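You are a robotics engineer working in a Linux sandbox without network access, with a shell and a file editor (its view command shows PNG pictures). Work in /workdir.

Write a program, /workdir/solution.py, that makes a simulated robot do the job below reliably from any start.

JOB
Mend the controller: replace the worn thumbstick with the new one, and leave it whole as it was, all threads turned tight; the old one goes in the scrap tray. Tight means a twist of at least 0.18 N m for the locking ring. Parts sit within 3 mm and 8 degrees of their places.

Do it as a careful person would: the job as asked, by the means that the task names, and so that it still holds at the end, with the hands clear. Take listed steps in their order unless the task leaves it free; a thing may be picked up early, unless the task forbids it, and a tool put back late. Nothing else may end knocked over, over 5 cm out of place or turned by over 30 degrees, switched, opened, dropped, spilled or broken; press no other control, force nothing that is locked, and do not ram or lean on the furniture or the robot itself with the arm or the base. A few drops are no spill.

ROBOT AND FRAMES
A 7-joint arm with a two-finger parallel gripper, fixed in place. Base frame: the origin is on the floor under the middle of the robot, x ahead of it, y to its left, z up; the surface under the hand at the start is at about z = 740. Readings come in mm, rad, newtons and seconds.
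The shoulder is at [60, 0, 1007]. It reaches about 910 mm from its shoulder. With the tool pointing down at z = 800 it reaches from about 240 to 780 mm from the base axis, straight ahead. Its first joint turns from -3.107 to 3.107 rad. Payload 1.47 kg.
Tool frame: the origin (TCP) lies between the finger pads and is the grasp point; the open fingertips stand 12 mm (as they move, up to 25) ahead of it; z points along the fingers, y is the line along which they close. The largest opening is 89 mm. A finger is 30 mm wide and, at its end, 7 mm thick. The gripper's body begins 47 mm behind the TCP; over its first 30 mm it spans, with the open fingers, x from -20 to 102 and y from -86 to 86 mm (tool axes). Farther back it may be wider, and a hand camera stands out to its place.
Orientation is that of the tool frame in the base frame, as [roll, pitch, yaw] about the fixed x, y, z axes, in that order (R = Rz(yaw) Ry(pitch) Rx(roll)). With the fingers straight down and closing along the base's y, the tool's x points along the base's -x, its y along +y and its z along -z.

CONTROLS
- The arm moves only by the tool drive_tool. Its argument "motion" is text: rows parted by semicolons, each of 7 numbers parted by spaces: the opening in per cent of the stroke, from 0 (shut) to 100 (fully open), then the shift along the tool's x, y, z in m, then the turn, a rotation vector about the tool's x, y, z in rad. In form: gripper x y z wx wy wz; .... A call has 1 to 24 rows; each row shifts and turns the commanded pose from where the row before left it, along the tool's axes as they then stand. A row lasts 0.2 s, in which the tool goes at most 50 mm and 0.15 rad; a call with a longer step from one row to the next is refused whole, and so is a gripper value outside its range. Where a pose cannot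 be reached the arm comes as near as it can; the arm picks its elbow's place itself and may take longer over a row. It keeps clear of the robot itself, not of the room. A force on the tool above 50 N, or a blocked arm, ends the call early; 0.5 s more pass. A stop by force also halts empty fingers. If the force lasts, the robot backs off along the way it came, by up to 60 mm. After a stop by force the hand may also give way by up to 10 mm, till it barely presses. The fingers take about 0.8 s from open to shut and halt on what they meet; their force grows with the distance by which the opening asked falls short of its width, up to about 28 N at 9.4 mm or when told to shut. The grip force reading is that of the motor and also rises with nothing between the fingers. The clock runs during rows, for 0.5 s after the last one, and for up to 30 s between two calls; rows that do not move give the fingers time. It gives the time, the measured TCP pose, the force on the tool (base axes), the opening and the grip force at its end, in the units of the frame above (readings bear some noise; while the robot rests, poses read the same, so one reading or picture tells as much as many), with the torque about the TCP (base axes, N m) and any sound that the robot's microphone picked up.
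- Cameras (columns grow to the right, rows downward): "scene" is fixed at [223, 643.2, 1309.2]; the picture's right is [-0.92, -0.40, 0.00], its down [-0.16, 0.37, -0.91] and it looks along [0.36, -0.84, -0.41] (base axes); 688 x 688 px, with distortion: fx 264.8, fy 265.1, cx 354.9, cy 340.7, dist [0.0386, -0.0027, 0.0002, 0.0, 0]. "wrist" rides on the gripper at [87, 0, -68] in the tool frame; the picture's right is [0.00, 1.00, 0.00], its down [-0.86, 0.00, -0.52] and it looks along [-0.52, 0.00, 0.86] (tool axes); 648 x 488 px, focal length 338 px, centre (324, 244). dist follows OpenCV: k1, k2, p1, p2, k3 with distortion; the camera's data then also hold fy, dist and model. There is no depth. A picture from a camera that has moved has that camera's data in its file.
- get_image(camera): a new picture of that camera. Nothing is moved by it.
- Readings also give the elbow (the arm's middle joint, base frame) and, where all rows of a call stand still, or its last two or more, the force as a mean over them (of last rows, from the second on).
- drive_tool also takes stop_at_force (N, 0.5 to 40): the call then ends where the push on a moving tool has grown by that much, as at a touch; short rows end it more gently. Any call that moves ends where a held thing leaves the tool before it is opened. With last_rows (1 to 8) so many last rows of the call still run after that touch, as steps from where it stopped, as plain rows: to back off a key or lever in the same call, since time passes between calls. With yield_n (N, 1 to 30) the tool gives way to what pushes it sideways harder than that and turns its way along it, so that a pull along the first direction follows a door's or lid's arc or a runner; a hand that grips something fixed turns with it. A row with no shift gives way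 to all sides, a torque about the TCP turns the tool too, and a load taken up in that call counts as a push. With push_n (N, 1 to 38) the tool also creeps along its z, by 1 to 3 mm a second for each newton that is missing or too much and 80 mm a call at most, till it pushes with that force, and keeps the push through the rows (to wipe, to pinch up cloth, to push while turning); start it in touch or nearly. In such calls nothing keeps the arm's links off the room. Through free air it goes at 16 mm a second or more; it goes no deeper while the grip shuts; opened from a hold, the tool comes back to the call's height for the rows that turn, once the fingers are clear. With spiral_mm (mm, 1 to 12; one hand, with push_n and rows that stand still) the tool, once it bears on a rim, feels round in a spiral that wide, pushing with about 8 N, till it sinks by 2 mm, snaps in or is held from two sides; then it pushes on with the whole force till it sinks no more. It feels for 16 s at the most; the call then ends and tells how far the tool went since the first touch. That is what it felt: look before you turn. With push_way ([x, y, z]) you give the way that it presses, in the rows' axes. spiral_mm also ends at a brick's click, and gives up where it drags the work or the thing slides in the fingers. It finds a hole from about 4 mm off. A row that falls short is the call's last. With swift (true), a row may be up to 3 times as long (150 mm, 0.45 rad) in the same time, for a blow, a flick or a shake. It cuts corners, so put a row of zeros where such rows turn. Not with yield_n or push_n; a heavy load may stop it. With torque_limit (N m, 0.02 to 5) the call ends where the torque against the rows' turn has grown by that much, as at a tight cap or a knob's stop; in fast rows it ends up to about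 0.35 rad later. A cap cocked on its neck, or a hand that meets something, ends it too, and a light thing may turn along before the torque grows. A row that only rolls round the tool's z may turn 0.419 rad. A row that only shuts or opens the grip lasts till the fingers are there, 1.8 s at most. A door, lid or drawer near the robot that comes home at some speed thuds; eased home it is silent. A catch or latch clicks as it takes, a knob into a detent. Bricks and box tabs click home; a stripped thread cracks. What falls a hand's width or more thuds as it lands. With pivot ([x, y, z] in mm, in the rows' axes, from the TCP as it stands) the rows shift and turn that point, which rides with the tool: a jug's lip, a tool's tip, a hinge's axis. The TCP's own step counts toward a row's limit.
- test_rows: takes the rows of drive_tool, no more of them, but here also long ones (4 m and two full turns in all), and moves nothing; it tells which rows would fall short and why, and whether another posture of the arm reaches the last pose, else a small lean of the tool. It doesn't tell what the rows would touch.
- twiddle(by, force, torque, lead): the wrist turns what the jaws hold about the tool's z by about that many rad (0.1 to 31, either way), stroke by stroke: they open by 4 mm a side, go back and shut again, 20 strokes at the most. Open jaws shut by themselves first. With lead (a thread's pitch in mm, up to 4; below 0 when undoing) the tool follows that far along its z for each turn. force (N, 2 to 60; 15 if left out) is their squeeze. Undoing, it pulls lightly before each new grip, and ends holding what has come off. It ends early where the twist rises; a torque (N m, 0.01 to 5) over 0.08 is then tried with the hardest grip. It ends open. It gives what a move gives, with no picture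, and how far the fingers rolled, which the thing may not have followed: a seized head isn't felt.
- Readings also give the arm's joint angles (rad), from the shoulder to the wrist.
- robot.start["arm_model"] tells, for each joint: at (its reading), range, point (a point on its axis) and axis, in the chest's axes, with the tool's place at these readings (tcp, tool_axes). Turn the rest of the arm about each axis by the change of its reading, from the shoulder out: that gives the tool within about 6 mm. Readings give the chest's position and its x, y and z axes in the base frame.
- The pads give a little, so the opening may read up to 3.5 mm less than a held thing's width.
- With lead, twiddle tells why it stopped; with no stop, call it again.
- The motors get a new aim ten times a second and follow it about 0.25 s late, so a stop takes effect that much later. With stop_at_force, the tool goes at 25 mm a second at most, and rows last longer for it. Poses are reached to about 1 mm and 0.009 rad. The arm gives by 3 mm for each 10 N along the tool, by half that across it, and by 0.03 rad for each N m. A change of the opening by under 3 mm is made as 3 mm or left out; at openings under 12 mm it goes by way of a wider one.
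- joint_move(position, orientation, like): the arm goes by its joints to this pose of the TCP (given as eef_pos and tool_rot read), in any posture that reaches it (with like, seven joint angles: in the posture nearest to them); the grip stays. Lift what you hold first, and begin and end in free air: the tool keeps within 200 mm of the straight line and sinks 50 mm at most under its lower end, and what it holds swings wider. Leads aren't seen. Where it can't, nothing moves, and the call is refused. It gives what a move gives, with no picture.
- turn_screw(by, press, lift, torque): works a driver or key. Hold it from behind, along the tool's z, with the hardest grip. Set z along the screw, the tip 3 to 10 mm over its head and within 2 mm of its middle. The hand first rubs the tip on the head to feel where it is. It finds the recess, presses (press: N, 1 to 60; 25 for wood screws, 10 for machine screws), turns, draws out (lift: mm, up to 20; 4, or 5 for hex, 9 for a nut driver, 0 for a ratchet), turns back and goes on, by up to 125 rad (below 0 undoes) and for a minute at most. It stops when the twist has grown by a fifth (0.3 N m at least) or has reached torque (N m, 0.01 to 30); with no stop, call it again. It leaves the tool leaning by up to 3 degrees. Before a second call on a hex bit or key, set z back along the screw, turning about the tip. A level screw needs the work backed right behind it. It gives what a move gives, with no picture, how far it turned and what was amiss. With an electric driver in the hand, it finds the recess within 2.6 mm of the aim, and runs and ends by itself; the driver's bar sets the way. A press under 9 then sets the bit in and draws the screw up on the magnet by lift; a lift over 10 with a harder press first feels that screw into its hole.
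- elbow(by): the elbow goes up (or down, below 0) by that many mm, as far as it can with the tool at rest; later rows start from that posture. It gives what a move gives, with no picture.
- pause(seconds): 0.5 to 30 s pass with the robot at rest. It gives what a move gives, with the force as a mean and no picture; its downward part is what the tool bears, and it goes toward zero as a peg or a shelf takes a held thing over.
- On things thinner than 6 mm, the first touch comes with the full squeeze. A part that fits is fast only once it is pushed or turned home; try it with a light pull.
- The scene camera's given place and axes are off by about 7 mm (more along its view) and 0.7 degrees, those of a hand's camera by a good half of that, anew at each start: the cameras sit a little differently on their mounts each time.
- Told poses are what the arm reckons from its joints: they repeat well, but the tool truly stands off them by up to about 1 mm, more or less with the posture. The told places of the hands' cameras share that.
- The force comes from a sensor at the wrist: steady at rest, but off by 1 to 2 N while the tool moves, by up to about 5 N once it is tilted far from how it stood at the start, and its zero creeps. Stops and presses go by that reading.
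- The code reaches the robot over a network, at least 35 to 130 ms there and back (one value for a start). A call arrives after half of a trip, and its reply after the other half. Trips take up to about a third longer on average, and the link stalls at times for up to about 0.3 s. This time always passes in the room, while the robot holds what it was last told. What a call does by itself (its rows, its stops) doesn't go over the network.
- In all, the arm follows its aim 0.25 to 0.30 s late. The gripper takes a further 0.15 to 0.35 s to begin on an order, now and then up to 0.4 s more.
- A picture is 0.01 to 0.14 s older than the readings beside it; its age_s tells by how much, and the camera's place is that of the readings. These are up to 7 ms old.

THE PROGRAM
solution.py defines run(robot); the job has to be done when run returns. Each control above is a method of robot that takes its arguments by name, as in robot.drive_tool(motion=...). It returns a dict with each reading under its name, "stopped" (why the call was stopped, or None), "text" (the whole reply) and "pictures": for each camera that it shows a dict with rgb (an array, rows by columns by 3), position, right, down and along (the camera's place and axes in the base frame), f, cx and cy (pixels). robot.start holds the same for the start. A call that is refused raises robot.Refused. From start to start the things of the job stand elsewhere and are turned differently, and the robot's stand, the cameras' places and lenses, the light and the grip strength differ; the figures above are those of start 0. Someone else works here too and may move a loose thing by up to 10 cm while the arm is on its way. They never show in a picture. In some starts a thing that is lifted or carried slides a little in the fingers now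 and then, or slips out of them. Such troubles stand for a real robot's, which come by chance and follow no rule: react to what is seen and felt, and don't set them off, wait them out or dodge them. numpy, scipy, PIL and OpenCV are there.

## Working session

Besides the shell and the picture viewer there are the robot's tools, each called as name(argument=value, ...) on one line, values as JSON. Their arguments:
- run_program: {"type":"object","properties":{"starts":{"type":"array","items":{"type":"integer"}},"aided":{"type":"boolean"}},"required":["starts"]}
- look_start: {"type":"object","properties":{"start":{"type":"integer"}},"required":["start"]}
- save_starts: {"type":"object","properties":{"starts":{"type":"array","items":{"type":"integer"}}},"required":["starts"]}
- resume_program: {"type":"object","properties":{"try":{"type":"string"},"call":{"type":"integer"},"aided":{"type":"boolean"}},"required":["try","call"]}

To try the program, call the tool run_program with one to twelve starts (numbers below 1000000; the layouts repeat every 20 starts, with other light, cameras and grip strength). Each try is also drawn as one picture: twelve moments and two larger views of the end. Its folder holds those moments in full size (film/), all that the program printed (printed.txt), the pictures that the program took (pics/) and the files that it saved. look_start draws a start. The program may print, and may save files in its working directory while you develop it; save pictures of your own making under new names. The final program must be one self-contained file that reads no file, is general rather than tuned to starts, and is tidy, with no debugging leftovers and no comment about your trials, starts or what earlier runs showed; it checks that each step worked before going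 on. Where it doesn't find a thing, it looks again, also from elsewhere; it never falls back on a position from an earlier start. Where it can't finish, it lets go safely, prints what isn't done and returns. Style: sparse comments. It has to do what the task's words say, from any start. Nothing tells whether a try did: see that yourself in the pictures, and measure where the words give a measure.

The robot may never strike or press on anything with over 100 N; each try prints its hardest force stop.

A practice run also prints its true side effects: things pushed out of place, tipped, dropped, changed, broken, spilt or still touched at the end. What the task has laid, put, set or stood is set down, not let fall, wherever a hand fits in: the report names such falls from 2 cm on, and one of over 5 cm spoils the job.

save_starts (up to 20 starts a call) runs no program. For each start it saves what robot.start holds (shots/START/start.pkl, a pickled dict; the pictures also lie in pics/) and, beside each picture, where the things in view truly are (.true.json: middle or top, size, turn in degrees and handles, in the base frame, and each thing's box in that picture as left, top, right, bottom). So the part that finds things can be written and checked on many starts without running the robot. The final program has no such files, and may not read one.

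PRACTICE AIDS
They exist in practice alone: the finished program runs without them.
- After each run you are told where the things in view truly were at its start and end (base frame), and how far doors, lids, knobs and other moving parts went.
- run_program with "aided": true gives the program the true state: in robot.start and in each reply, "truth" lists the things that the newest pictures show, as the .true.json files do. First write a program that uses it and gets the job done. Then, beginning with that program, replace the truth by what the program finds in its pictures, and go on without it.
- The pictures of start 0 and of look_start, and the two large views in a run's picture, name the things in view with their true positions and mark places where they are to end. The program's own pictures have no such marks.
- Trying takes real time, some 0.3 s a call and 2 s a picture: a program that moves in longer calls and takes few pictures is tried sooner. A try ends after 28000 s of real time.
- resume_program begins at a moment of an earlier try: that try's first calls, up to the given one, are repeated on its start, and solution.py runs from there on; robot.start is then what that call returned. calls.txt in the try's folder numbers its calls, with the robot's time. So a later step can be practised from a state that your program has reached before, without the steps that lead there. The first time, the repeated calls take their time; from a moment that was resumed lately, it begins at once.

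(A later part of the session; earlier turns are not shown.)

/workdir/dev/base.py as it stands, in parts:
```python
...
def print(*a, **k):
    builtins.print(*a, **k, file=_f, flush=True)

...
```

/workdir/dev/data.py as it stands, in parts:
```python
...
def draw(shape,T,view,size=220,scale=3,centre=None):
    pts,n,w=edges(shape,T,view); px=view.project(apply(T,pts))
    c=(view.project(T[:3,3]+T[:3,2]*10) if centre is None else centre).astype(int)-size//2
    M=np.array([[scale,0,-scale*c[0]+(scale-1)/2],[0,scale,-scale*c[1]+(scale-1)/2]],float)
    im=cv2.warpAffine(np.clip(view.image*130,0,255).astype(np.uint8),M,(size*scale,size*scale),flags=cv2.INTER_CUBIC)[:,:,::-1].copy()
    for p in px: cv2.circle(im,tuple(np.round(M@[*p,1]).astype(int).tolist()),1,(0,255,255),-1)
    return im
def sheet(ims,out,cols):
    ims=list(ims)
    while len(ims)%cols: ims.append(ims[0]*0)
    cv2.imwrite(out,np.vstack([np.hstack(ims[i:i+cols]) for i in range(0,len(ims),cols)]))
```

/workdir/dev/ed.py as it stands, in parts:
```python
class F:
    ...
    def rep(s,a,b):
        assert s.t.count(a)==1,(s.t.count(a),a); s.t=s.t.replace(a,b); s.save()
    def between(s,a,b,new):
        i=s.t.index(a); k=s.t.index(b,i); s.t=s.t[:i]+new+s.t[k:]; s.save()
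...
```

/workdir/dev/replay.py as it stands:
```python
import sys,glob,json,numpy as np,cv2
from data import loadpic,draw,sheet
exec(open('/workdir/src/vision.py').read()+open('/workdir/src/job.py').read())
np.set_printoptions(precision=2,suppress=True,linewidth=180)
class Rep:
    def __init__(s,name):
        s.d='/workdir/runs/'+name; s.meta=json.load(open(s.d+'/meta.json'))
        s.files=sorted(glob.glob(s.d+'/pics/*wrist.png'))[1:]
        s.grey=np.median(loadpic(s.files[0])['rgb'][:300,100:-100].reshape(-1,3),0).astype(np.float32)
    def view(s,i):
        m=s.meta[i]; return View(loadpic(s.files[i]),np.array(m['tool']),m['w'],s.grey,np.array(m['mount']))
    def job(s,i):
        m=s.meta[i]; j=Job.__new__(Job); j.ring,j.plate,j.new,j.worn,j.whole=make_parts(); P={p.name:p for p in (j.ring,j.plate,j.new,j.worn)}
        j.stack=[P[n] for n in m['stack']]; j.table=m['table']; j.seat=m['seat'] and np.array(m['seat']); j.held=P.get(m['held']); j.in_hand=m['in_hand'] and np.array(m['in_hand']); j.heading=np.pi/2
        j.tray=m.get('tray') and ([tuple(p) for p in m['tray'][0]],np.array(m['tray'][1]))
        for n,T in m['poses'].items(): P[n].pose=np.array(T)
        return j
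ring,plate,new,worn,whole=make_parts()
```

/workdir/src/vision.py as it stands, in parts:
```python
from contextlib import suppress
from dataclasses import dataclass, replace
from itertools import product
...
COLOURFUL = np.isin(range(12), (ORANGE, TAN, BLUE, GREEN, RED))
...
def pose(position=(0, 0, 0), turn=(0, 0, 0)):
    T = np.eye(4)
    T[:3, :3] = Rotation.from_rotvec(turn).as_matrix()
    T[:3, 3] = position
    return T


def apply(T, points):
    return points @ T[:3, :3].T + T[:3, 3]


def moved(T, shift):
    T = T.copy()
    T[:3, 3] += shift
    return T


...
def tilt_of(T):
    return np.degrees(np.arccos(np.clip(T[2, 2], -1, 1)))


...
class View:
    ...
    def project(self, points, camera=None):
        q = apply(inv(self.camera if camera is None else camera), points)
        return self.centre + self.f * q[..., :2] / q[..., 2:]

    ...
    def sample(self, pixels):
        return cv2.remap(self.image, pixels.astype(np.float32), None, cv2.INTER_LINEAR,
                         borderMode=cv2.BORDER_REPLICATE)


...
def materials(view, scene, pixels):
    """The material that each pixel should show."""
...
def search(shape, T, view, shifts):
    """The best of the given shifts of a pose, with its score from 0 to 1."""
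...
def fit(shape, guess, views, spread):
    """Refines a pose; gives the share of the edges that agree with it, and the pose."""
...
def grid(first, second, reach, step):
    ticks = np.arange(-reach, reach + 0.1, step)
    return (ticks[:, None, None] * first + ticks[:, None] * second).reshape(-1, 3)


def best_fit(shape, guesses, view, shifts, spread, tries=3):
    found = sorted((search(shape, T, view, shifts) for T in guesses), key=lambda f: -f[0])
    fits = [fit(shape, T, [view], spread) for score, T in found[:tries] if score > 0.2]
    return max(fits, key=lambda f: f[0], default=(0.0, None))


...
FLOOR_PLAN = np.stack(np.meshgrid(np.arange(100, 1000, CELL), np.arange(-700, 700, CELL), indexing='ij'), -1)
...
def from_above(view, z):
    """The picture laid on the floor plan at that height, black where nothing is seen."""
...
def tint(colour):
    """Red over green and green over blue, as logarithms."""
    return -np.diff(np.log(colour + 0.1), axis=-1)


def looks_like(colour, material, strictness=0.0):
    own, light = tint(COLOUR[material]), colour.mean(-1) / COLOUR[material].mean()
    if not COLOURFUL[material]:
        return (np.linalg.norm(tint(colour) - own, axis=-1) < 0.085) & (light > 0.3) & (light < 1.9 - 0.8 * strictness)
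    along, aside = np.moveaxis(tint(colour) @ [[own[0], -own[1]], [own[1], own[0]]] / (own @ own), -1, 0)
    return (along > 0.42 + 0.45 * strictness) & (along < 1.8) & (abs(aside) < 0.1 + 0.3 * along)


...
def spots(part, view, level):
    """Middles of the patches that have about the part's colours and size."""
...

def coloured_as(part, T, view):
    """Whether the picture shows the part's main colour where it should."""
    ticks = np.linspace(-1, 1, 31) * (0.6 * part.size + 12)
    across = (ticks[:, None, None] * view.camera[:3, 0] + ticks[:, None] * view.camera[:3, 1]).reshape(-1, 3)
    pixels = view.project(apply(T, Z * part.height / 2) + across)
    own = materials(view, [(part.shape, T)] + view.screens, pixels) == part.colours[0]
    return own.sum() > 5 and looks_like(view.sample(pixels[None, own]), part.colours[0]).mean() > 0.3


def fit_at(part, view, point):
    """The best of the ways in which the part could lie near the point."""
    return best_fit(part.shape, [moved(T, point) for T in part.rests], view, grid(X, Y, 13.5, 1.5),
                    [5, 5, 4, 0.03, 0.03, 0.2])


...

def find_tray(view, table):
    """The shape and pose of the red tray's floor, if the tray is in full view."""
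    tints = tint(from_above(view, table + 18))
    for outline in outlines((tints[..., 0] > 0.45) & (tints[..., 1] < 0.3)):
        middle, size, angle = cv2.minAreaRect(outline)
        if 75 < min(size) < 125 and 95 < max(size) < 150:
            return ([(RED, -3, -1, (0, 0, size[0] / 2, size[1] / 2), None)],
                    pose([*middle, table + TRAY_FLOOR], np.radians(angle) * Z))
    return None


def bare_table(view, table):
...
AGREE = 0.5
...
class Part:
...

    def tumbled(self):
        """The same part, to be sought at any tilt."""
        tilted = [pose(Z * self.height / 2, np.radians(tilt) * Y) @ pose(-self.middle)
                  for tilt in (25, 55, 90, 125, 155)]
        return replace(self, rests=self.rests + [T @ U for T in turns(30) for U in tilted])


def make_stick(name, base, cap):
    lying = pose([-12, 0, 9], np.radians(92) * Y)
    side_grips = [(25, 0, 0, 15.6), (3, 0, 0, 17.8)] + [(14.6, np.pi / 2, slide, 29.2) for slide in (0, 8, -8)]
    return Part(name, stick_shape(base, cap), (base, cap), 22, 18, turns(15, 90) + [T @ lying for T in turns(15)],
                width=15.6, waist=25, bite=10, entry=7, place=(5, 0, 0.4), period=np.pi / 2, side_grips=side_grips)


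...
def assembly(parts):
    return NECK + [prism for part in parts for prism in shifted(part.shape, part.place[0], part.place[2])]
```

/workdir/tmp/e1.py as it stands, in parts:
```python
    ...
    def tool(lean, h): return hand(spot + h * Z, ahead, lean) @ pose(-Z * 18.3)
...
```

```bash
cd /workdir; n=$(grep -n '!! turn_over Dropped' runs/027_start17/log.txt | sed -n 2p | cut -d: -f1); sed -n "$((n-14)),$((n))p" runs/027_start17/log.txt | grep -v confirm | cut -c1-230; echo; grep -c TURN_OVER runs/02[4-7]*/log.txt | grep -v ':0'; grep -h -A14 '^TURN_OVER' runs/02[67]*/log.txt | grep -v '^   #' | grep 'see \|!! turn\|PROV' | cut -c1-150
```

```text
   #235 t470 [568.9, 419.3, 772.2] [3.129, 0.002, 2.67] e [0.8 1.1 3.3] F [-0.8, -0.2, 3.6] T [0.1, -0.06, 0.02] w 58.4 q [ 0.6  0.9  0.1  1.3 -0.1  0.9 -1.9] stop_at_force=4 
  reach_down True [] 3.5
   #236 pic 53
  see face plate True [0.72, 0.43] ('[567.1 419.8 758.2] y115.0 t174.2', 'ERR [-0.5  1.   1.3] yaw 6.0 tilt 174.2/175')
   #237 t473 [570.9, 420.8, 776.6] [3.121, 0.002, 2.672] e [2.8 2.6 7.7] F [-0.44, -0.03, 6.86] T [0.19, -0.12, 0.0] w 45.2 q [ 0.6  0.9  0.1  1.3 -0.1  0.9 -1.9] 
  hold face plate  [] (array([ 2.1, -0.2,  9.2]), 'ERR [-0.8  0.3 -0.6] yaw 5.0 tilt 174.2/174')
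INSERT face plate
PARK face plate
TURN_OVER
   #238 t474 [567.9, 418.3, 853.2] [3.136, -0.002, 2.672] e [-0.2  0.1  0.9] F [0.1, 0.1, 0.5] T [-0.01, 0.02, 0.0] w 45.2 q [ 0.6  0.8  0.1  1.3 -0.1  1.1 -1.9] 
   #239 t476 [460.9, 376.3, 852.6] [3.133, 0.447, 2.236] e [ 0.3 -0.5  0.3] F [-0.2, 0.4, -0.3] T [-0.08, -0.06, -0.04] w 45.2 q [ 1.   0.5 -0.1  1.8 -0.4  1.  -1.1] 
   #240 t477 [460.4, 377.2, 796.0] [3.131, 0.447, 2.236] e [-0.2  0.4  0.6] F [0.2, 0.8, 0.1] T [-0.1, -0.01, -0.07] w 45.2 q [ 1.   0.6 -0.1  1.8 -0.5  0.9 -1. ] 
   #241 t481 [461.3, 377.4, 781.6] [3.138, 0.45, 2.239] e [ 0.7  0.5 21.3] F [-1.5, -0.1, 4.8] T [-0.04, 0.02, -0.06] w 37.6 q [ 1.   0.6 -0.1  1.8 -0.5  0.9 -1. ] stop_at_force=7 STOP stopped in row 14: touch
   #242 t482 [460.2, 377.4, 820.2] [3.14, 0.45, 2.234] e [ -1.1   0.  -32.2] F [0.1, 0.2, 0.2] T [-0.03, -0.01, -0.04] w 0.0 q [ 1.   0.5 -0.1  1.8 -0.5  1.  -1. ] STOP stopped in row 2: the held thing left the tool; the commanded
!! turn_over Dropped 

runs/026_start5/log.txt:6
runs/026_start9/log.txt:2
runs/027_start13/log.txt:3
runs/027_start17/log.txt:3
runs/027_start5/log.txt:2
  see locking ring False [0.0] ('[414.2 270.7 740.2] y0.0 t0.0', 'ERR [-46.8 -34.3   0.4] yaw 0.0 tilt 0.0/180')
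  see locking ring True [0.91] ('[406.4 264.3 740. ] y-0.0 t0.4', 'ERR [-0.5 -0.7  0.2] yaw 0.0 tilt 0.4/0')
  see face plate False [0.0] ('[440.8 367.7 740.2] y0.0 t0.0', 'ERR [-29.2 -23.3   1.2] yaw -23.0 tilt 0.0/176')
  see face plate True [0.47, 0.5] ('[450.  379.4 761.1] y-0.6 t178.4', 'ERR [-3.9 -5.3  4.1] yaw 6.4 tilt 178.4/176')
  see face plate True [0.0, 0.91] ('[451.7 397.3 757.6] y0.0 t176.5', 'ERR [-0.8 -0.9  0.7] yaw 36.0 tilt 176.5/176')
PROVOKED [406.7 431.6 823.2]
!! turn_over Dropped 
!! turn_over Stuck the arm was stopped on its way
  see locking ring False [0.0, 0.0] ('[532.3 294.1 740.3] y0.0 t0.0', 'ERR [ 22.3 -46.9   0.5] yaw 0.0 tilt 0.0/180')
PROVOKED [509.6 332.  852.3]
!! turn_over Dropped 
!! turn_over Stuck the arm was stopped on its way
PROVOKED [586.1 366.3 852.5]
!! turn_over Dropped 
!! turn_over Dropped 
  see face plate False [0.45, 0.62] ('[487.7 342.5 740.3] y0.0 t0.0', 'ERR [   0.7 -458.5    1.3] yaw 1.0 tilt 0.0/175')
!! turn_over Stuck the arm was stopped on its way
  see face plate False [0.0, 0.0] ('[436.3 108.6 740.3] y0.0 t0.0', 'ERR [ 45.3 -23.4   1.3] yaw 6.0 tilt 0.0/176')
```

```bash
cd /workdir/dev; export OMP_NUM_THREADS=1 OPENBLAS_NUM_THREADS=1; python3 -c "
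from replay import *
ims=[]
for n in (13,5,17,2,11,16):
    R=Rep('027_start%d'%n)
    bare=np.zeros(FLOOR_PLAN.shape[:2],bool); k=0; col=np.zeros((*bare.shape,3))
    for i,m in enumerate(R.meta):
        if m['tool'][2][3]<1000: break
        v=R.view(i); bare|=bare_table(v,740); k+=1
        p=from_above(v,740); col=np.where(col.sum(-1,keepdims=True)>0,col,p)
    im=np.clip(col*110+bare[...,None]*[0,40,0],0,255).astype(np.uint8)[::-1,::-1,::-1].copy()
    for r in (340,450,600): cv2.circle(im,(350,470),r//2,(0,255,255),1)
    cv2.putText(im,'%d: %d views'%(n,k),(10,30),0,1,(255,255,255),2)
    ims.append(cv2.resize(im,None,fx=.75,fy=.75))
sheet(ims,'/workdir/tmp/a.png',3)
"
```

```text
(no output)
```

View /workdir/tmp/a.png

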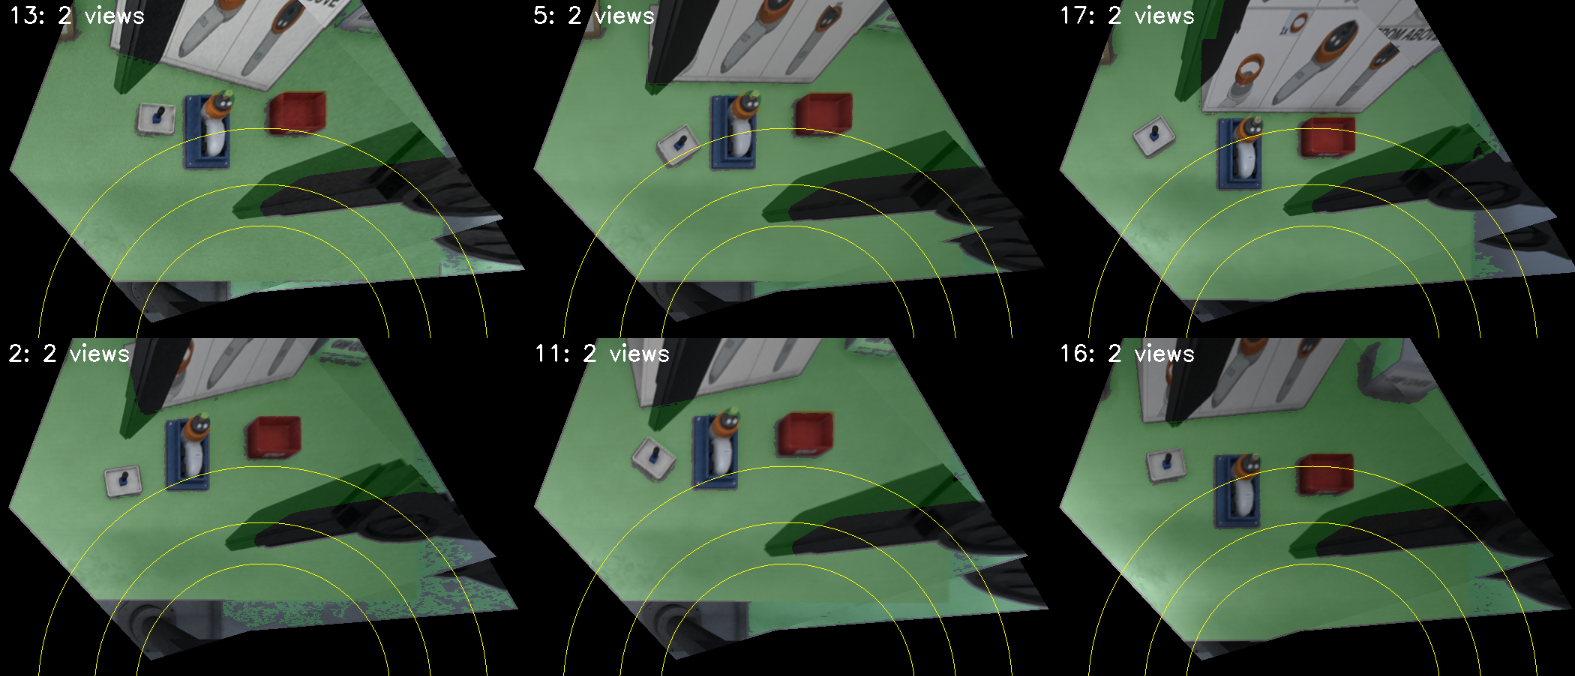

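```bash
cd /workdir/dev; export OMP_NUM_THREADS=1 OPENBLAS_NUM_THREADS=1; cat > hunt_cases.py <<'E'
import re,glob,json,pickle,numpy as np
cases=[]
for d in sorted(glob.glob('/workdir/runs/02[2467]_start*')):
    try: meta=json.load(open(d+'/meta.json'))
    except Exception: continue
    name=None; last=None
    for l in open(d+'/log.txt'):
        if l.startswith('HUNT'): name=l[5:].strip(); pics=[]
        elif name and ' pic ' in l: pics.append(int(l.split()[-1]))
        elif name and (l.startswith('  hunt') or l.startswith('!! hunt')):
            t=[t for i in pics for t in (meta[i]['truth'] or []) if t['name']==name]
            c=t[0] if t else None
            key=(d,name,None if c is None else tuple(np.round(np.array(c['centre'])/8)))
            if key!=last and name not in meta[pics[0]]['stack']: cases.append(dict(run=d.split('/')[-1],name=name,pics=pics,truth=c))
            last=key; name=None
pickle.dump(cases,open('cases.pkl','wb'))
import collections
print(collections.Counter((c['run'][:3],c['name']) for c in cases))
for c in cases:
    if c['name']=='face plate': print(c['run'],len(c['pics']),c['truth'] and (c['truth']['centre'],c['truth']['tilt']))
E
python3 hunt_cases.py
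```

```text
Counter({('026', 'new thumbstick'): 21, ('026', 'face plate'): 16, ('027', 'locking ring'): 11, ('027', 'face plate'): 11, ('026', 'locking ring'): 9, ('026', 'worn thumbstick'): 6, ('027', 'worn thumbstick'): 4, ('027', 'new thumbstick'): 2})
026_start1 2 ([556.0, 337.0, 749.0], 0)
026_start10 2 ([553.0, 184.0, 749.0], 0)
026_start10 2 ([439.0, 91.0, 749.0], 0)
026_start3 2 ([511.0, 302.0, 749.0], 0)
026_start3 2 ([492.0, 294.0, 749.0], 0)
026_start4 3 ([478.0, 56.0, 749.0], 0)
026_start5 2 ([691.0, 74.0, 748.0], 175)
026_start5 4 ([486.0, 354.0, 748.0], 176)
026_start5 2 ([541.0, 226.0, 748.0], 175)
026_start5 3 ([454.0, 304.0, 748.0], 175)
026_start5 5 ([402.0, 442.0, 748.0], 176)
026_start5 5 ([267.0, 514.0, 748.0], 175)
026_start6 2 ([538.0, 305.0, 749.0], 0)
026_start8 2 ([532.0, 95.0, 749.0], 0)
026_start9 2 ([460.0, 97.0, 749.0], 0)
026_start9 2 ([439.0, 151.0, 749.0], 0)
027_start14 2 ([556.0, 332.0, 749.0], 0)
027_start17 5 ([607.0, 372.0, 753.0], 161)
027_start17 4 ([572.0, 406.0, 748.0], 176)
027_start17 19 ([478.0, 391.0, 748.0], 176)
027_start17 19 ([487.0, 801.0, 748.0], 175)
027_start18 2 ([349.0, 174.0, 749.0], 0)
027_start18 2 ([405.0, 171.0, 749.0], 0)
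027_start19 2 ([616.0, 53.0, 749.0], 0)
027_start2 7 ([587.0, 184.0, 759.0], 35)
027_start5 7 ([639.0, 153.0, 787.0], 1)
027_start5 4 ([507.0, 232.0, 748.0], 176)
```

```bash
cd /workdir/dev; export OMP_NUM_THREADS=1 OPENBLAS_NUM_THREADS=1; cat > cands.py <<'E'
from replay import *
import pickle,time,multiprocessing as mp
cases=[c for c in pickle.load(open('cases.pkl','rb')) if c['name']=='face plate']
def shares(part,T,view):
    ticks = np.linspace(-1, 1, 31) * (0.6 * part.size + 12)
    across = (ticks[:, None, None] * view.camera[:3, 0] + ticks[:, None] * view.camera[:3, 1]).reshape(-1, 3)
    pixels = view.project(apply(T, part.middle) + across)
    lab=materials(view, [(part.shape, T)] + view.screens, pixels); own=lab==part.colours[0]
    if own.sum()<5: return [0,0,0],0,0,0
    col=view.sample(pixels[None, own])[0]
    return [looks_like(col,part.colours[0],s).mean() for s in (0,.5,1)],np.median(col.mean(1)),np.median(tint(col),0),own.sum()
def one(c):
    R=Rep(c['run']); out=[]
    for i in c['pics'][:6]:
        j=R.job(i); v=R.view(i); v.screens+=[(assembly(j.stack),j.seat)]+([j.tray] if j.tray else []); part=j.plate.tumbled()
        for level in (1,17,33):
            for p in spots(part,v,j.table+level):
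                if np.hypot(*(p-v.tool[:2,3]))>250: continue
                q,T=fit_at(part,v,[*p,j.table+level])
                if q<0.45: continue
                s=apply(T,part.middle)-v.camera[:3,3]; d=np.array(c['truth']['centre'])-v.camera[:3,3]
                lat=np.linalg.norm(d-s*(d@s)/(s@s))
                out.append((c['run'],i,q,T,lat,*shares(part,T,v)))
    return out
if __name__=='__main__':
    with mp.Pool(2) as P: r=sum(P.map(one,cases,1),[])
    pickle.dump(r,open('cands.pkl','wb'))
E
time python3 cands.py; python3 -c "
import pickle,numpy as np
np.set_printoptions(precision=2,suppress=True,linewidth=180)
r=pickle.load(open('/workdir/dev/cands.pkl','rb'))
for lab,sel in (('true',lambda x:x[4]<4 and x[2]>.6),('false',lambda x:x[4]>25 and x[2]>.5)):
    s=[x for x in r if sel(x)]; print(lab,len(s))
    for nm,f in (('q',lambda x:x[2]),('s0',lambda x:x[5][0]),('s.5',lambda x:x[5][1]),('s1',lambda x:x[5][2]),('light',lambda x:x[6]),('n',lambda x:x[8])):
        print('  ',nm,np.percentile([f(x) for x in s],[0,2,10,50,90,98,100]))
"
```

```text
true 121
   q [0.62 0.64 0.69 1.   1.   1.   1.  ]
   s0 [0.02 0.24 0.7  0.95 0.99 0.99 1.  ]
   s.5 [0.01 0.06 0.31 0.91 0.97 0.99 0.99]
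   s1 [0.   0.02 0.04 0.26 0.86 0.92 0.95]
   light [0.34 0.35 0.39 0.48 0.63 0.74 0.74]
   n [105.  109.4 112.  197.  216.  223.  248. ]
false 512
   q [0.5  0.51 0.52 0.61 0.83 0.92 1.  ]
   s0 [0.   0.   0.07 0.3  0.61 0.86 0.99]
   s.5 [0.   0.   0.01 0.18 0.48 0.79 0.93]
   s1 [0.   0.   0.   0.12 0.37 0.56 0.83]
   light [0.   0.2  0.24 0.4  0.73 0.94 1.29]
   n [  0.     5.22  17.   106.   141.8  211.9  263.  ]
real	4m51.714s
user	9m21.660s
sys	0m2.452s
```

```bash
cd /workdir/dev; export OMP_NUM_THREADS=1 OPENBLAS_NUM_THREADS=1; python3 -c "
from replay import *
import pickle
r=pickle.load(open('/workdir/dev/cands.pkl','rb'))
t=sorted([x for x in r if x[4]<4 and x[2]>.6],key=lambda x:x[5][0])
seen=set(); T=[]
for x in t:
    if x[:2] not in seen: seen.add(x[:2]); T.append(x)
f=sorted([x for x in r if x[4]>25 and x[2]>.5],key=lambda x:-x[5][0]*x[2])
F=[]
for x in f:
    if x[:2] not in seen or 1:
        if all(y[:2]!=x[:2] for y in F): F.append(x)
ims=[]
for x in T[:6]+F[:12]:
    print(x[0],x[1],'q%.2f'%x[2],np.array(x[5]),'%.2f'%x[6],x[7],x[8],'tilt %.0f'%tilt_of(x[3]))
    ims.append(draw(plate.shape,x[3],Rep(x[0]).view(x[1]),120,2))
sheet(ims,'/workdir/tmp/a.png',6)
"
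```

```text
027_start14 11 q0.68 [0.02 0.01 0.01] 0.64 [ 0. -0.] 112 tilt 156
027_start19 31 q0.62 [0.03 0.03 0.02] 0.62 [-0.01  0.  ] 118 tilt 157
027_start14 10 q0.65 [0.05 0.04 0.  ] 0.70 [-0.   -0.01] 112 tilt 156
026_start9 16 q1.00 [0.51 0.11 0.03] 0.74 [-0.03 -0.07] 212 tilt 0
026_start9 15 q0.77 [0.55 0.11 0.03] 0.69 [-0.03 -0.06] 219 tilt 23
027_start2 32 q0.79 [0.64 0.62 0.26] 0.53 [-0.06 -0.1 ] 248 tilt 0
027_start5 28 q0.97 [0.98 0.59 0.01] 0.58 [-0.03 -0.07] 127 tilt 178
026_start5 39 q0.92 [0.94 0.9  0.65] 0.39 [-0.04 -0.08] 114 tilt 176
026_start5 41 q0.93 [0.92 0.89 0.34] 0.46 [-0.04 -0.08] 113 tilt 176
026_start5 67 q0.96 [0.87 0.78 0.23] 0.49 [-0.04 -0.08] 120 tilt 176
027_start5 26 q0.87 [0.95 0.9  0.26] 0.48 [-0.04 -0.08] 124 tilt 177
026_start5 40 q0.87 [0.93 0.89 0.41] 0.45 [-0.04 -0.09] 127 tilt 177
026_start5 66 q0.99 [0.68 0.16 0.01] 0.69 [-0.02 -0.07] 124 tilt 177
026_start5 68 q0.64 [0.99 0.93 0.27] 0.46 [-0.06 -0.08] 117 tilt 89
026_start5 72 q0.75 [0.84 0.3  0.04] 0.64 [-0.04 -0.06] 98 tilt 157
026_start8 11 q0.88 [0.7  0.32 0.1 ] 0.61 [-0.05 -0.07] 69 tilt 156
027_start5 27 q0.67 [0.86 0.37 0.12] 0.62 [-0.02 -0.06] 124 tilt 160
027_start5 18 q0.66 [0.8  0.8  0.66] 0.32 [-0.04 -0.06] 134 tilt 92
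```

View /workdir/tmp/a.png

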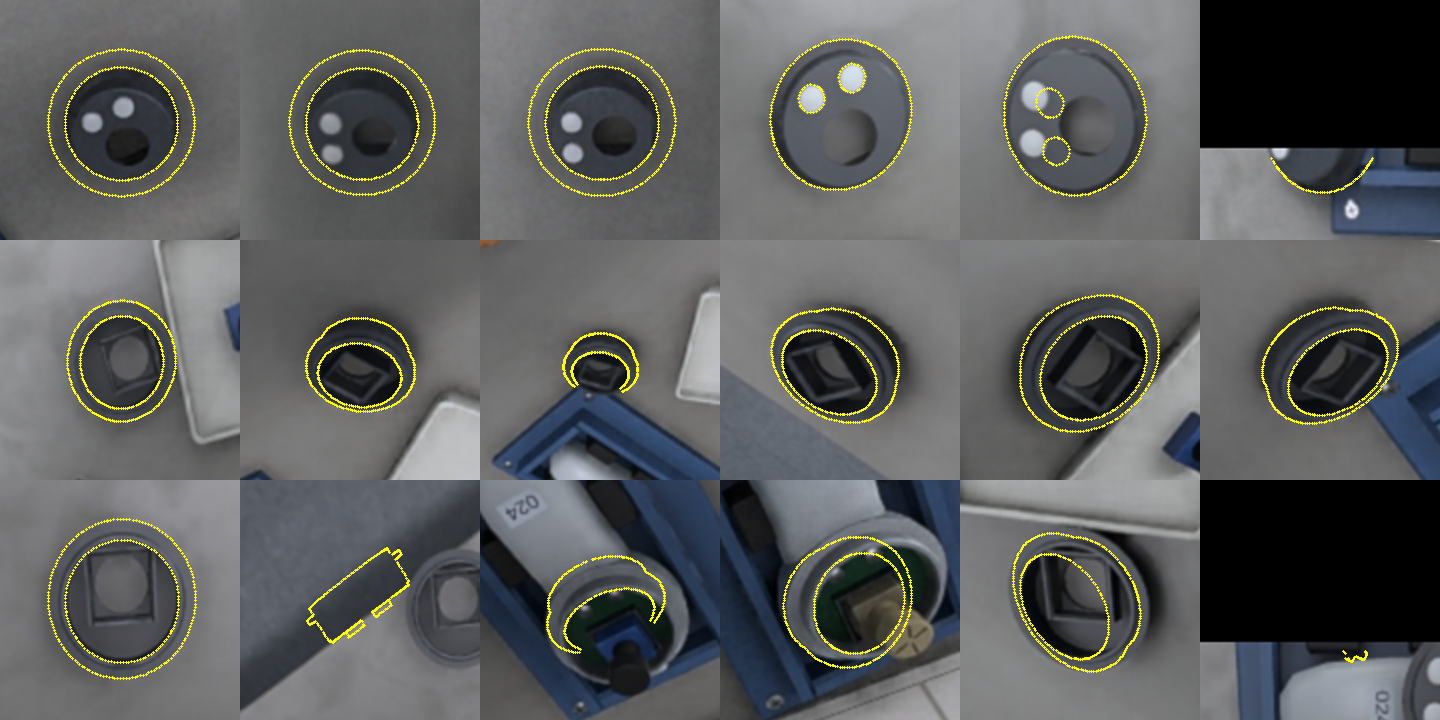

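```bash
cd /workdir/dev; export OMP_NUM_THREADS=1 OPENBLAS_NUM_THREADS=1; cp ../src/vision.py vision_v027.py; cp ../src/job.py job_v027.py; cat ed.py; cat > /tmp/e.py <<'E'
from ed import *
v.between('def coloured_as(', 'def find_tray(', '''def colouring(part, T, view):
    """How fully the picture shows the part's main colour where it should, from 0 to 1."""
    ticks = np.linspace(-1, 1, 31) * (0.6 * part.size + 12)
    across = (ticks[:, None, None] * view.camera[:3, 0] + ticks[:, None] * view.camera[:3, 1]).reshape(-1, 3)
    pixels = view.project(apply(T, part.middle) + across)
    own = materials(view, [(part.shape, T)] + view.screens, pixels) == part.colours[0]
    own &= (pixels > 0).all(1) & (pixels < view.image.shape[1::-1]).all(1)
    if own.sum() < 6:
        return 0.0
    share = looks_like(view.sample(pixels[None, own]), part.colours[0]).mean()
    return min(1.0, share / (0.4 if COLOURFUL[part.colours[0]] else 0.7))


def fit_resting(part, view, point):
    """The best of the ways in which the part could rest on a level near the point."""
    return best_fit(part.shape, [moved(T, point) for T in part.rests], view, grid(X, Y, 13.5, 1.5),
                    [5, 5, 4, 0.03, 0.03, 0.2])


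def fit_propped(part, view, point):
    """The same for a part that leans on something, at any tilt."""
    leans = [moved(T, point) @ pose(Z * part.height / 2, np.radians(tilt) * Y) @ pose(-part.middle)
             for T in turns(30) for tilt in (20, 40, 65, 90, 125, 155)]
    rough = sorted((search(part.shape, T, view, grid(X, Y, 13.5, 1.5)) for T in leans), key=lambda f: -f[0])
    spins = [pose(turn=a * Z) for a in np.arange(0, part.period + 0.1, 0.4)]
    return best_fit(part.shape, [T @ spin for _, T in rough[:5] for spin in spins], view, grid(X, Y, 3, 1.5),
                    [5, 5, 4, 0.15, 0.15, 0.2])


def find(part, view, level, near=(0, 0), radius=np.inf, ways=(fit_resting,)):
    """Poses of the part on about that level, the likeliest first."""
    fits = [way(part, view, [*p, level]) for p in spots(part, view, level) for way in ways
            if np.hypot(*(p - near[:2])) < radius]
    fits = [(q * colouring(part, T, view), T) for q, T in fits if q > AGREE]
    return sorted((f for f in fits if f[0] > AGREE), key=lambda f: -f[0])


def confirm(part, T, first, second):
    """How well a pose found in one view holds in another, and the pose that suits both."""
    sight = T[:3, 3] - first.camera[:3, 3]
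    score, T = search(part.shape, T, second, np.arange(-20, 21)[:, None] * sight / np.linalg.norm(sight))
    if score < 0.2:
        return 0.0, T
    _, T = fit(part.shape, T, [first, second], [4, 4, 4, 0.15, 0.15, 0.2])
    return min(fit(part.shape, T, [view], [0.3] * 3 + [0.005] * 3)[0] * colouring(part, T, view)
               for view in (first, second)), T


''')
v.between('''
    def tumbled(self):''','''

def make_stick''','')
v.rep('from dataclasses import dataclass, replace','from dataclasses import dataclass')
E
python3 /tmp/e.py; grep -n "def middle" -A8 ../src/vision.py
```

```text
class F:
    def __init__(s,p): s.p='/workdir/'+p; s.t=open(s.p).read()
    def rep(s,a,b):
        assert s.t.count(a)==1,(s.t.count(a),a); s.t=s.t.replace(a,b); s.save()
    def between(s,a,b,new):
        i=s.t.index(a); k=s.t.index(b,i); s.t=s.t[:i]+new+s.t[k:]; s.save()
    def save(s): open(s.p,'w').write(s.t)
v=F('src/vision.py'); j=F('src/job.py'); h=F('dev/hooks.py')
449:    def middle(self):
450-        return Z * max(top for _, _, top, _, _ in self.shape) / 2
451-
452-    def tumbled(self):
453-        """The same part, to be sought at any tilt."""
454-        tilted = [pose(Z * self.height / 2, np.radians(tilt) * Y) @ pose(-self.middle)
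455-                  for tilt in (25, 55, 90, 125, 155)]
456-        return replace(self, rests=self.rests + [T @ U for T in turns(30) for U in tilted])
457-Traceback (most recent call last):
  File "/tmp/e.py", line 1, in <module>
    from ed import *
ModuleNotFoundError: No module named 'ed'
```

```bash
cd /workdir/dev; export OMP_NUM_THREADS=1 OPENBLAS_NUM_THREADS=1; cat >> /tmp/e.py <<'E'
j.rep("fits.append(fit_at(part, view, [x, y, self.table + 1]))","fits.append(fit_resting(part, view, [x, y, self.table + 1]))")
j.rep("if quality > AGREE and coloured_as(part, T, view):","if quality > AGREE and colouring(part, T, view) > AGREE:")
j.rep("and coloured_as(part, U, view):","and colouring(part, U, view) > AGREE:")
j.rep("""            sightings += [(view, T) for level in (1, 17, 33)
                          for _, T in find(part.tumbled(), view, self.table + level, view.tool[:3, 3], 250)]
""","""            sightings += [(view, T) for level in (1, 17, 33) for _, T in find(
                part, view, self.table + level, view.tool[:3, 3], 250, (fit_resting, fit_propped))]
""")
E
cp /tmp/e.py e_tmp.py; python3 e_tmp.py; cat > hunt_eval.py <<'E'
from replay import *
import pickle,time,multiprocessing as mp
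cases=[c for c in pickle.load(open('cases.pkl','rb')) if sys.argv[1] in c['name'] and (len(sys.argv)<3 or c['run'] in sys.argv[2:])]
def one(c):
    R=Rep(c['run']); sight=[]; line=''; t0=time.time()
    for i in c['pics'][:7]:
        j=R.job(i); v=R.view(i); v.screens+=[(assembly(j.stack),j.seat)]+([j.tray] if j.tray else [])
        part={p.name:p for p in (j.ring,j.plate,j.new,j.worn)}[c['name']]
        tr=[t for k in range(i,c['pics'][0]-1,-1) for t in R.meta[k]['truth'] or [] if t['name']==c['name']]
        bt=bf=0; info=''
        for e,T in sight:
            q,U=confirm(part,T,e,v)
            d=np.linalg.norm(apply(U,part.middle)-tr[0]['centre']) if tr else 99
            if d<8 and abs(tilt_of(U)-tr[0]['tilt'])<15: bt=max(bt,q)
            elif q>bf: bf=q; info='(%.0f,t%.0f)'%(d,tilt_of(U))
        if sight or bt: line+=' %.2f/%.2f%s'%(bt,bf,info if bf>.45 else '')
        if i!=c['pics'][:7][-1]: sight+=[(v,T) for level in (1,17,33) for _,T in find(part,v,j.table+level,v.tool[:3,3],250,(fit_resting,fit_propped))]
    return '%s t%s n%d %.0fs'%(c['run'],c['truth'] and c['truth']['tilt'],len(sight),time.time()-t0)+line
if __name__=='__main__':
    with mp.Pool(2) as P:
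        for l in P.imap(one,cases): print(l,flush=True)
E
timeout 570 python3 hunt_eval.py plate 027_start2 027_start17 027_start5 026_start5
```

```text
026_start5 t175 n7 17s 0.91/0.49(9,t99)
026_start5 t176 n20 16s 0.00/0.15 0.00/0.53(81,t44) 0.86/0.56(6,t11)
026_start5 t175 n6 15s 0.94/0.28
026_start5 t175 n13 15s 0.98/0.64(2,t153) 0.91/0.50(191,t133)
026_start5 t176 n20 26s 0.00/0.00 0.00/0.00 0.00/0.14 0.00/0.00
026_start5 t175 n3 56s 0.00/0.45(545,t141) 0.00/0.24 0.00/0.59(509,t71) 0.00/0.29
027_start17 t161 n1 32s 0.00/0.00 0.00/0.00
027_start17 t176 n6 25s 0.00/0.45 0.00/0.12 0.00/0.46(257,t135)
027_start17 t176 n0 25s
027_start17 t175 n3 45s 0.00/0.09 0.00/0.00 0.00/0.34 0.00/0.00 0.00/0.00 0.00/0.23
027_start2 t35 n33 94s 0.00/0.29 0.00/0.38 0.74/0.54(4,t4) 0.72/0.51(4,t11) 0.77/0.59(4,t2) 0.70/0.46(8,t23)
027_start5 t1 n35 62s 0.64/0.00 0.61/0.40 0.69/0.47(33,t78) 0.68/0.37 0.69/0.47(8,t82) 0.88/0.54(56,t129)
027_start5 t176 n18 47s 0.00/0.11 0.43/0.36 0.86/0.42
```

```bash
cd /workdir/dev; export OMP_NUM_THREADS=1 OPENBLAS_NUM_THREADS=1; python3 -c "
from replay import *
import pickle
cs=[c for c in pickle.load(open('cases.pkl','rb')) if 'plate' in c['name']]
sel=[c for c in cs if c['run']=='027_start17'][:2]+[[c for c in cs if c['run']=='026_start5'][4]]
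ims=[]
for c in sel:
    R=Rep(c['run'])
    for i in (c['pics']+c['pics'])[:5]:
        v=R.view(i); tr=[t for k in range(i,c['pics'][0]-1,-1) for t in R.meta[k]['truth'] or [] if t['name']==c['name']] or [c['truth']]
        p=np.array(tr[0]['centre']); q,T=fit_resting(plate,v,[p[0],p[1],741]); q2,T2=fit_propped(plate,v,[p[0],p[1],741])
        if q2>q: q,T=q2,T2
        sp=[np.hypot(*(s-p[:2])) for s in spots(plate,v,741)]
        if T is None: T=pose(p)
        print(c['run'],i,p,'q%.2f col %.2f spot %.0f tilt %.0f'%(q,colouring(plate,T,v),min(sp,default=999),tilt_of(T)))
        ims.append(draw(plate.shape,T,v,120,2))
sheet(ims,'/workdir/tmp/a.png',5)
"
```

```text
027_start17 41 [607. 372. 753.] q0.37 col 0.00 spot 139 tilt 144
027_start17 42 [607. 372. 753.] q0.00 col 0.00 spot 859 tilt 0
027_start17 43 [607. 372. 753.] q0.57 col 0.98 spot 86 tilt 63
027_start17 44 [607. 372. 753.] q0.00 col 0.00 spot 835 tilt 0
027_start17 45 [607. 372. 753.] q0.00 col 0.00 spot 801 tilt 0
027_start17 48 [572. 406. 748.] q0.00 col 0.00 spot 109 tilt 0
027_start17 49 [568. 418. 748.] q0.62 col 0.00 spot 200 tilt 62
027_start17 50 [568. 418. 748.] q0.38 col 0.00 spot 118 tilt 93
027_start17 51 [568. 418. 748.] q0.00 col 0.00 spot 265 tilt 0
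027_start17 48 [572. 406. 748.] q0.00 col 0.00 spot 109 tilt 0
026_start5 65 [402. 442. 748.] q0.97 col 1.00 spot 3 tilt 176
026_start5 66 [365. 461. 748.] q0.99 col 1.00 spot 2 tilt 174
026_start5 67 [288. 503. 748.] q0.95 col 1.00 spot 2 tilt 176
026_start5 68 [267. 514. 748.] q0.91 col 1.00 spot 27 tilt 178
026_start5 69 [267. 514. 748.] q0.00 col 0.00 spot 267 tilt 0
```

View /workdir/tmp/a.png

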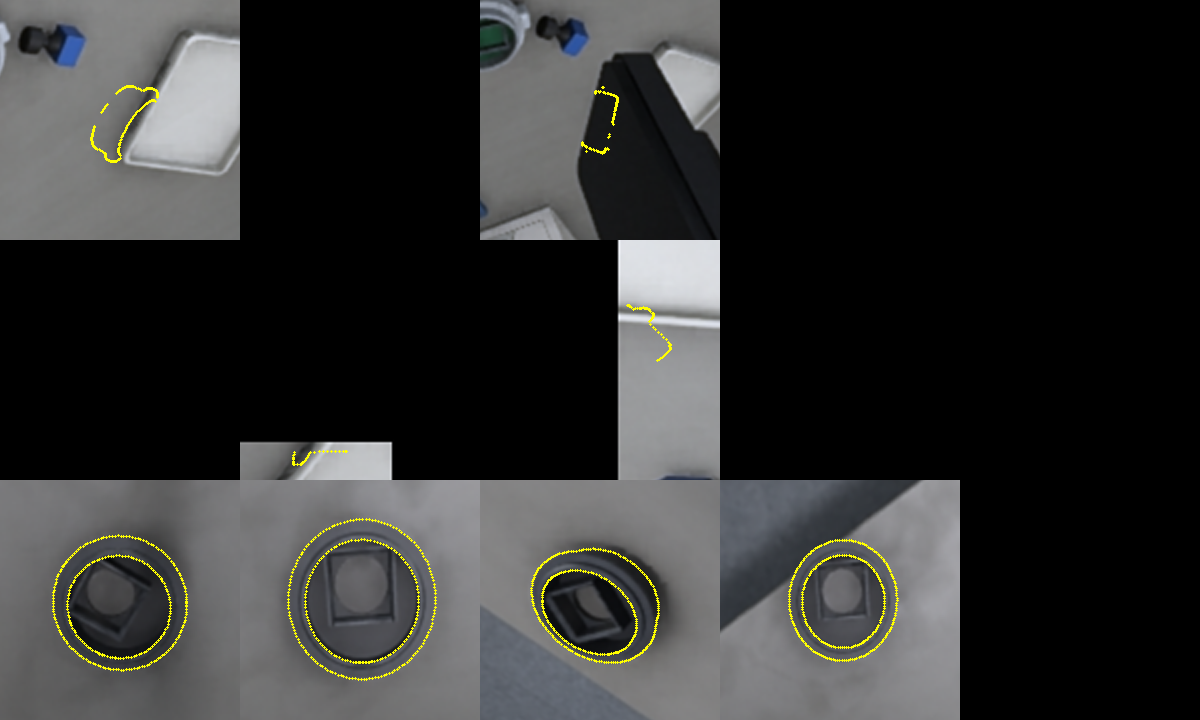

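```bash
cd /workdir/dev; export OMP_NUM_THREADS=1 OPENBLAS_NUM_THREADS=1; python3 - <<'E'
import pickle,glob,json
cs=pickle.load(open('cases.pkl','rb')); ok={}
for c in cs:
    d='/workdir/runs/'+c['run']
    if d not in ok:
        a,b=len(glob.glob(d+'/pics/*wrist.png'))-1,len(json.load(open(d+'/meta.json'))); ok[d]=a==b
        if a!=b: print(d,a,b)
pickle.dump([c for c in cs if ok['/workdir/runs/'+c['run']] or c['run']=='027_start2'],open('cases.pkl','wb'))
E
timeout 280 python3 hunt_eval.py ring; timeout 280 python3 hunt_eval.py stick
```

```text
026_start10 t0 n4 2s 0.97/0.75(4,t147)
026_start3 t0 n4 2s 0.96/0.74(0,t155)
026_start4 t8 n31 18s 0.88/0.60(13,t9) 0.00/0.64(12,t9) 0.88/0.91(8,t7)
026_start5 t180 n6 4s 0.95/0.40
026_start5 t180 n7 4s 0.95/0.59(3,t35)
026_start6 t0 n3 2s 0.96/0.76(1,t154)
026_start7 t0 n4 2s 0.96/0.65(2,t157)
026_start9 t34 n5 4s 0.87/0.38
026_start9 t180 n3 3s 0.92/0.42
027_start12 t0 n4 2s 0.95/0.00
027_start13 t38 n3 2s 0.98/0.85(1,t143)
027_start13 t180 n4 2s 0.98/0.36
027_start13 t180 n5 3s 0.93/0.63(3,t15)
027_start13 t180 n4 2s 0.97/0.00
027_start16 t0 n4 2s 0.96/0.57(8,t178)
027_start16 t0 n4 2s 0.96/0.61(8,t178)
027_start17 t0 n4 2s 0.92/0.00
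027_start19 t48 n3 2s 0.99/0.22
027_start5 t0 n10 4s 0.95/0.38
027_start9 t0 n12 6s 0.93/0.71(4,t169)
026_start0 t0 n11 3s 0.73/0.39 0.69/0.49(9,t8)
026_start1 t94 n13 9s 0.87/0.54(3,t119)
026_start1 t0 n6 6s 0.98/0.31
026_start10 t94 n12 3s 1.00/0.00
026_start10 t94 n6 2s 0.88/0.55(3,t75)
026_start11 t94 n12 21s 0.75/0.00
026_start11 t94 n13 13s 0.00/0.25 0.77/0.28
026_start11 t94 n18 7s 0.92/0.48(203,t75)
026_start11 t94 n14 7s 0.89/0.51(247,t130)
026_start11 t0 n9 6s 0.77/0.62(10,t159)
026_start11 t94 n13 6s 0.83/0.51(5,t138)
026_start2 t94 n12 6s 0.94/0.00
026_start2 t94 n13 6s 0.93/0.43
026_start2 t0 n14 7s 1.00/0.44
026_start2 t85 n16 15s 0.71/0.52(84,t155) 0.72/0.41
026_start2 t94 n12 7s 0.91/0.19
026_start2 t94 n12 6s 0.92/0.00
026_start2 t94 n13 6s 0.93/0.41
026_start2 t94 n14 7s 0.92/0.45(211,t89)
026_start2 t94 n13 7s 0.90/0.47(3,t129)
026_start4 t94 n12 3s 0.00/0.00 0.00/0.73(14,t92)
026_start6 t0 n11 6s 0.85/0.44
026_start6 t94 n18 7s 0.86/0.54(7,t68)
026_start8 t94 n10 2s 0.00/0.00 0.73/0.23
026_start8 t94 n17 8s 0.86/0.39
026_start8 t94 n20 15s 0.00/0.50(184,t140) 0.89/0.54(279,t66)
026_start9 t32 n4 1s 0.91/0.44
027_start12 t0 n6 1s 0.89/0.00
027_start14 t0 n12 4s 0.00/0.44 0.59/0.59(4,t27) 0.63/0.65(15,t34)
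027_start14 t94 n25 10s 0.55/0.33 0.52/0.47(5,t56) 0.50/0.54(10,t159) 0.66/0.63(13,t125)
027_start17 t0 n14 6s 0.00/0.70(33,t9) 0.00/0.70(37,t58) 0.00/0.79(31,t7)
027_start19 t0 n11 6s 0.91/0.00
027_start2 t0 n15 7s 0.96/0.30
```

```bash
cd /workdir/dev; ls x_*; tail -25 ../runs/025*/solution.py; cat build.sh; sed -n 1,3p ../runs/027_start5/calls.txt | cut -c1-200
```

```text
x_break.py
x_drop.py
            steps.pop(0)
        print('The controller is mended.')
    except (Stuck, Dropped, robot.Refused) as trouble:
        print(f'Stopped: {trouble}. Not done: ' + '; '.join(name for name, _ in steps) + '.')
    job.withdraw()

def run(robot):
    np.set_printoptions(precision=1, suppress=True)
    job = Job(robot); arm = job.arm; job.table = 740.3
    arm.opening = 0
    def show(tag, name='locking ring'):
        r = robot.get_image(camera='wrist'); t = [t for t in r['truth'] if t['name'] == name and 'centre' in t]
        q = robot.pause(seconds=0.5)
        print(tag, arm.tool[:3, 3], q['mean force'], q['ft_torque'], q['gripper_width'], np.array(q['joint angles'])[4:6], t and (t[0]['centre'], t[0]['tilt']))
    spot = np.array([440., 260, job.table]); ahead = bearing(spot)
    def tool(lean, h): return hand(spot + h * Z, ahead, lean) @ pose(-Z * 18.3)
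    job.travel(tool(-0.45, 40)); show('hover')
    print(arm.creep(tool(-0.45, 2), 7)); show('pressed')
    job.travel(tool(1.22, 45)); show('leaned')
    print(arm.creep(tool(1.22, 15), 7)); show('touch')
    back = -np.array([np.cos(ahead), np.sin(ahead), 0])
    start = arm.aim
    for k in (1, 2, 3):
        arm.go(moved(start, 6 * k * back - Z * (0.5 + 28 - np.sqrt(28 ** 2 - (6 * k) ** 2))), step=2); show('trip')
    arm.grip(arm.width + 14); arm.go(arm.aim @ BACK, step=15); show('end')
#!/bin/bash
# build.sh [extra dev files...] ; "final" = no hooks
cd /workdir
if [ "$1" = final ]; then cat src/vision.py src/job.py > solution.py; else cat src/vision.py src/job.py dev/hooks.py "$@" > solution.py; fi
python3 -m py_compile solution.py && wc -l solution.py
1 2.1 s joint_move
2 2.2 s get_image
3 7.5 s drive_tool
```

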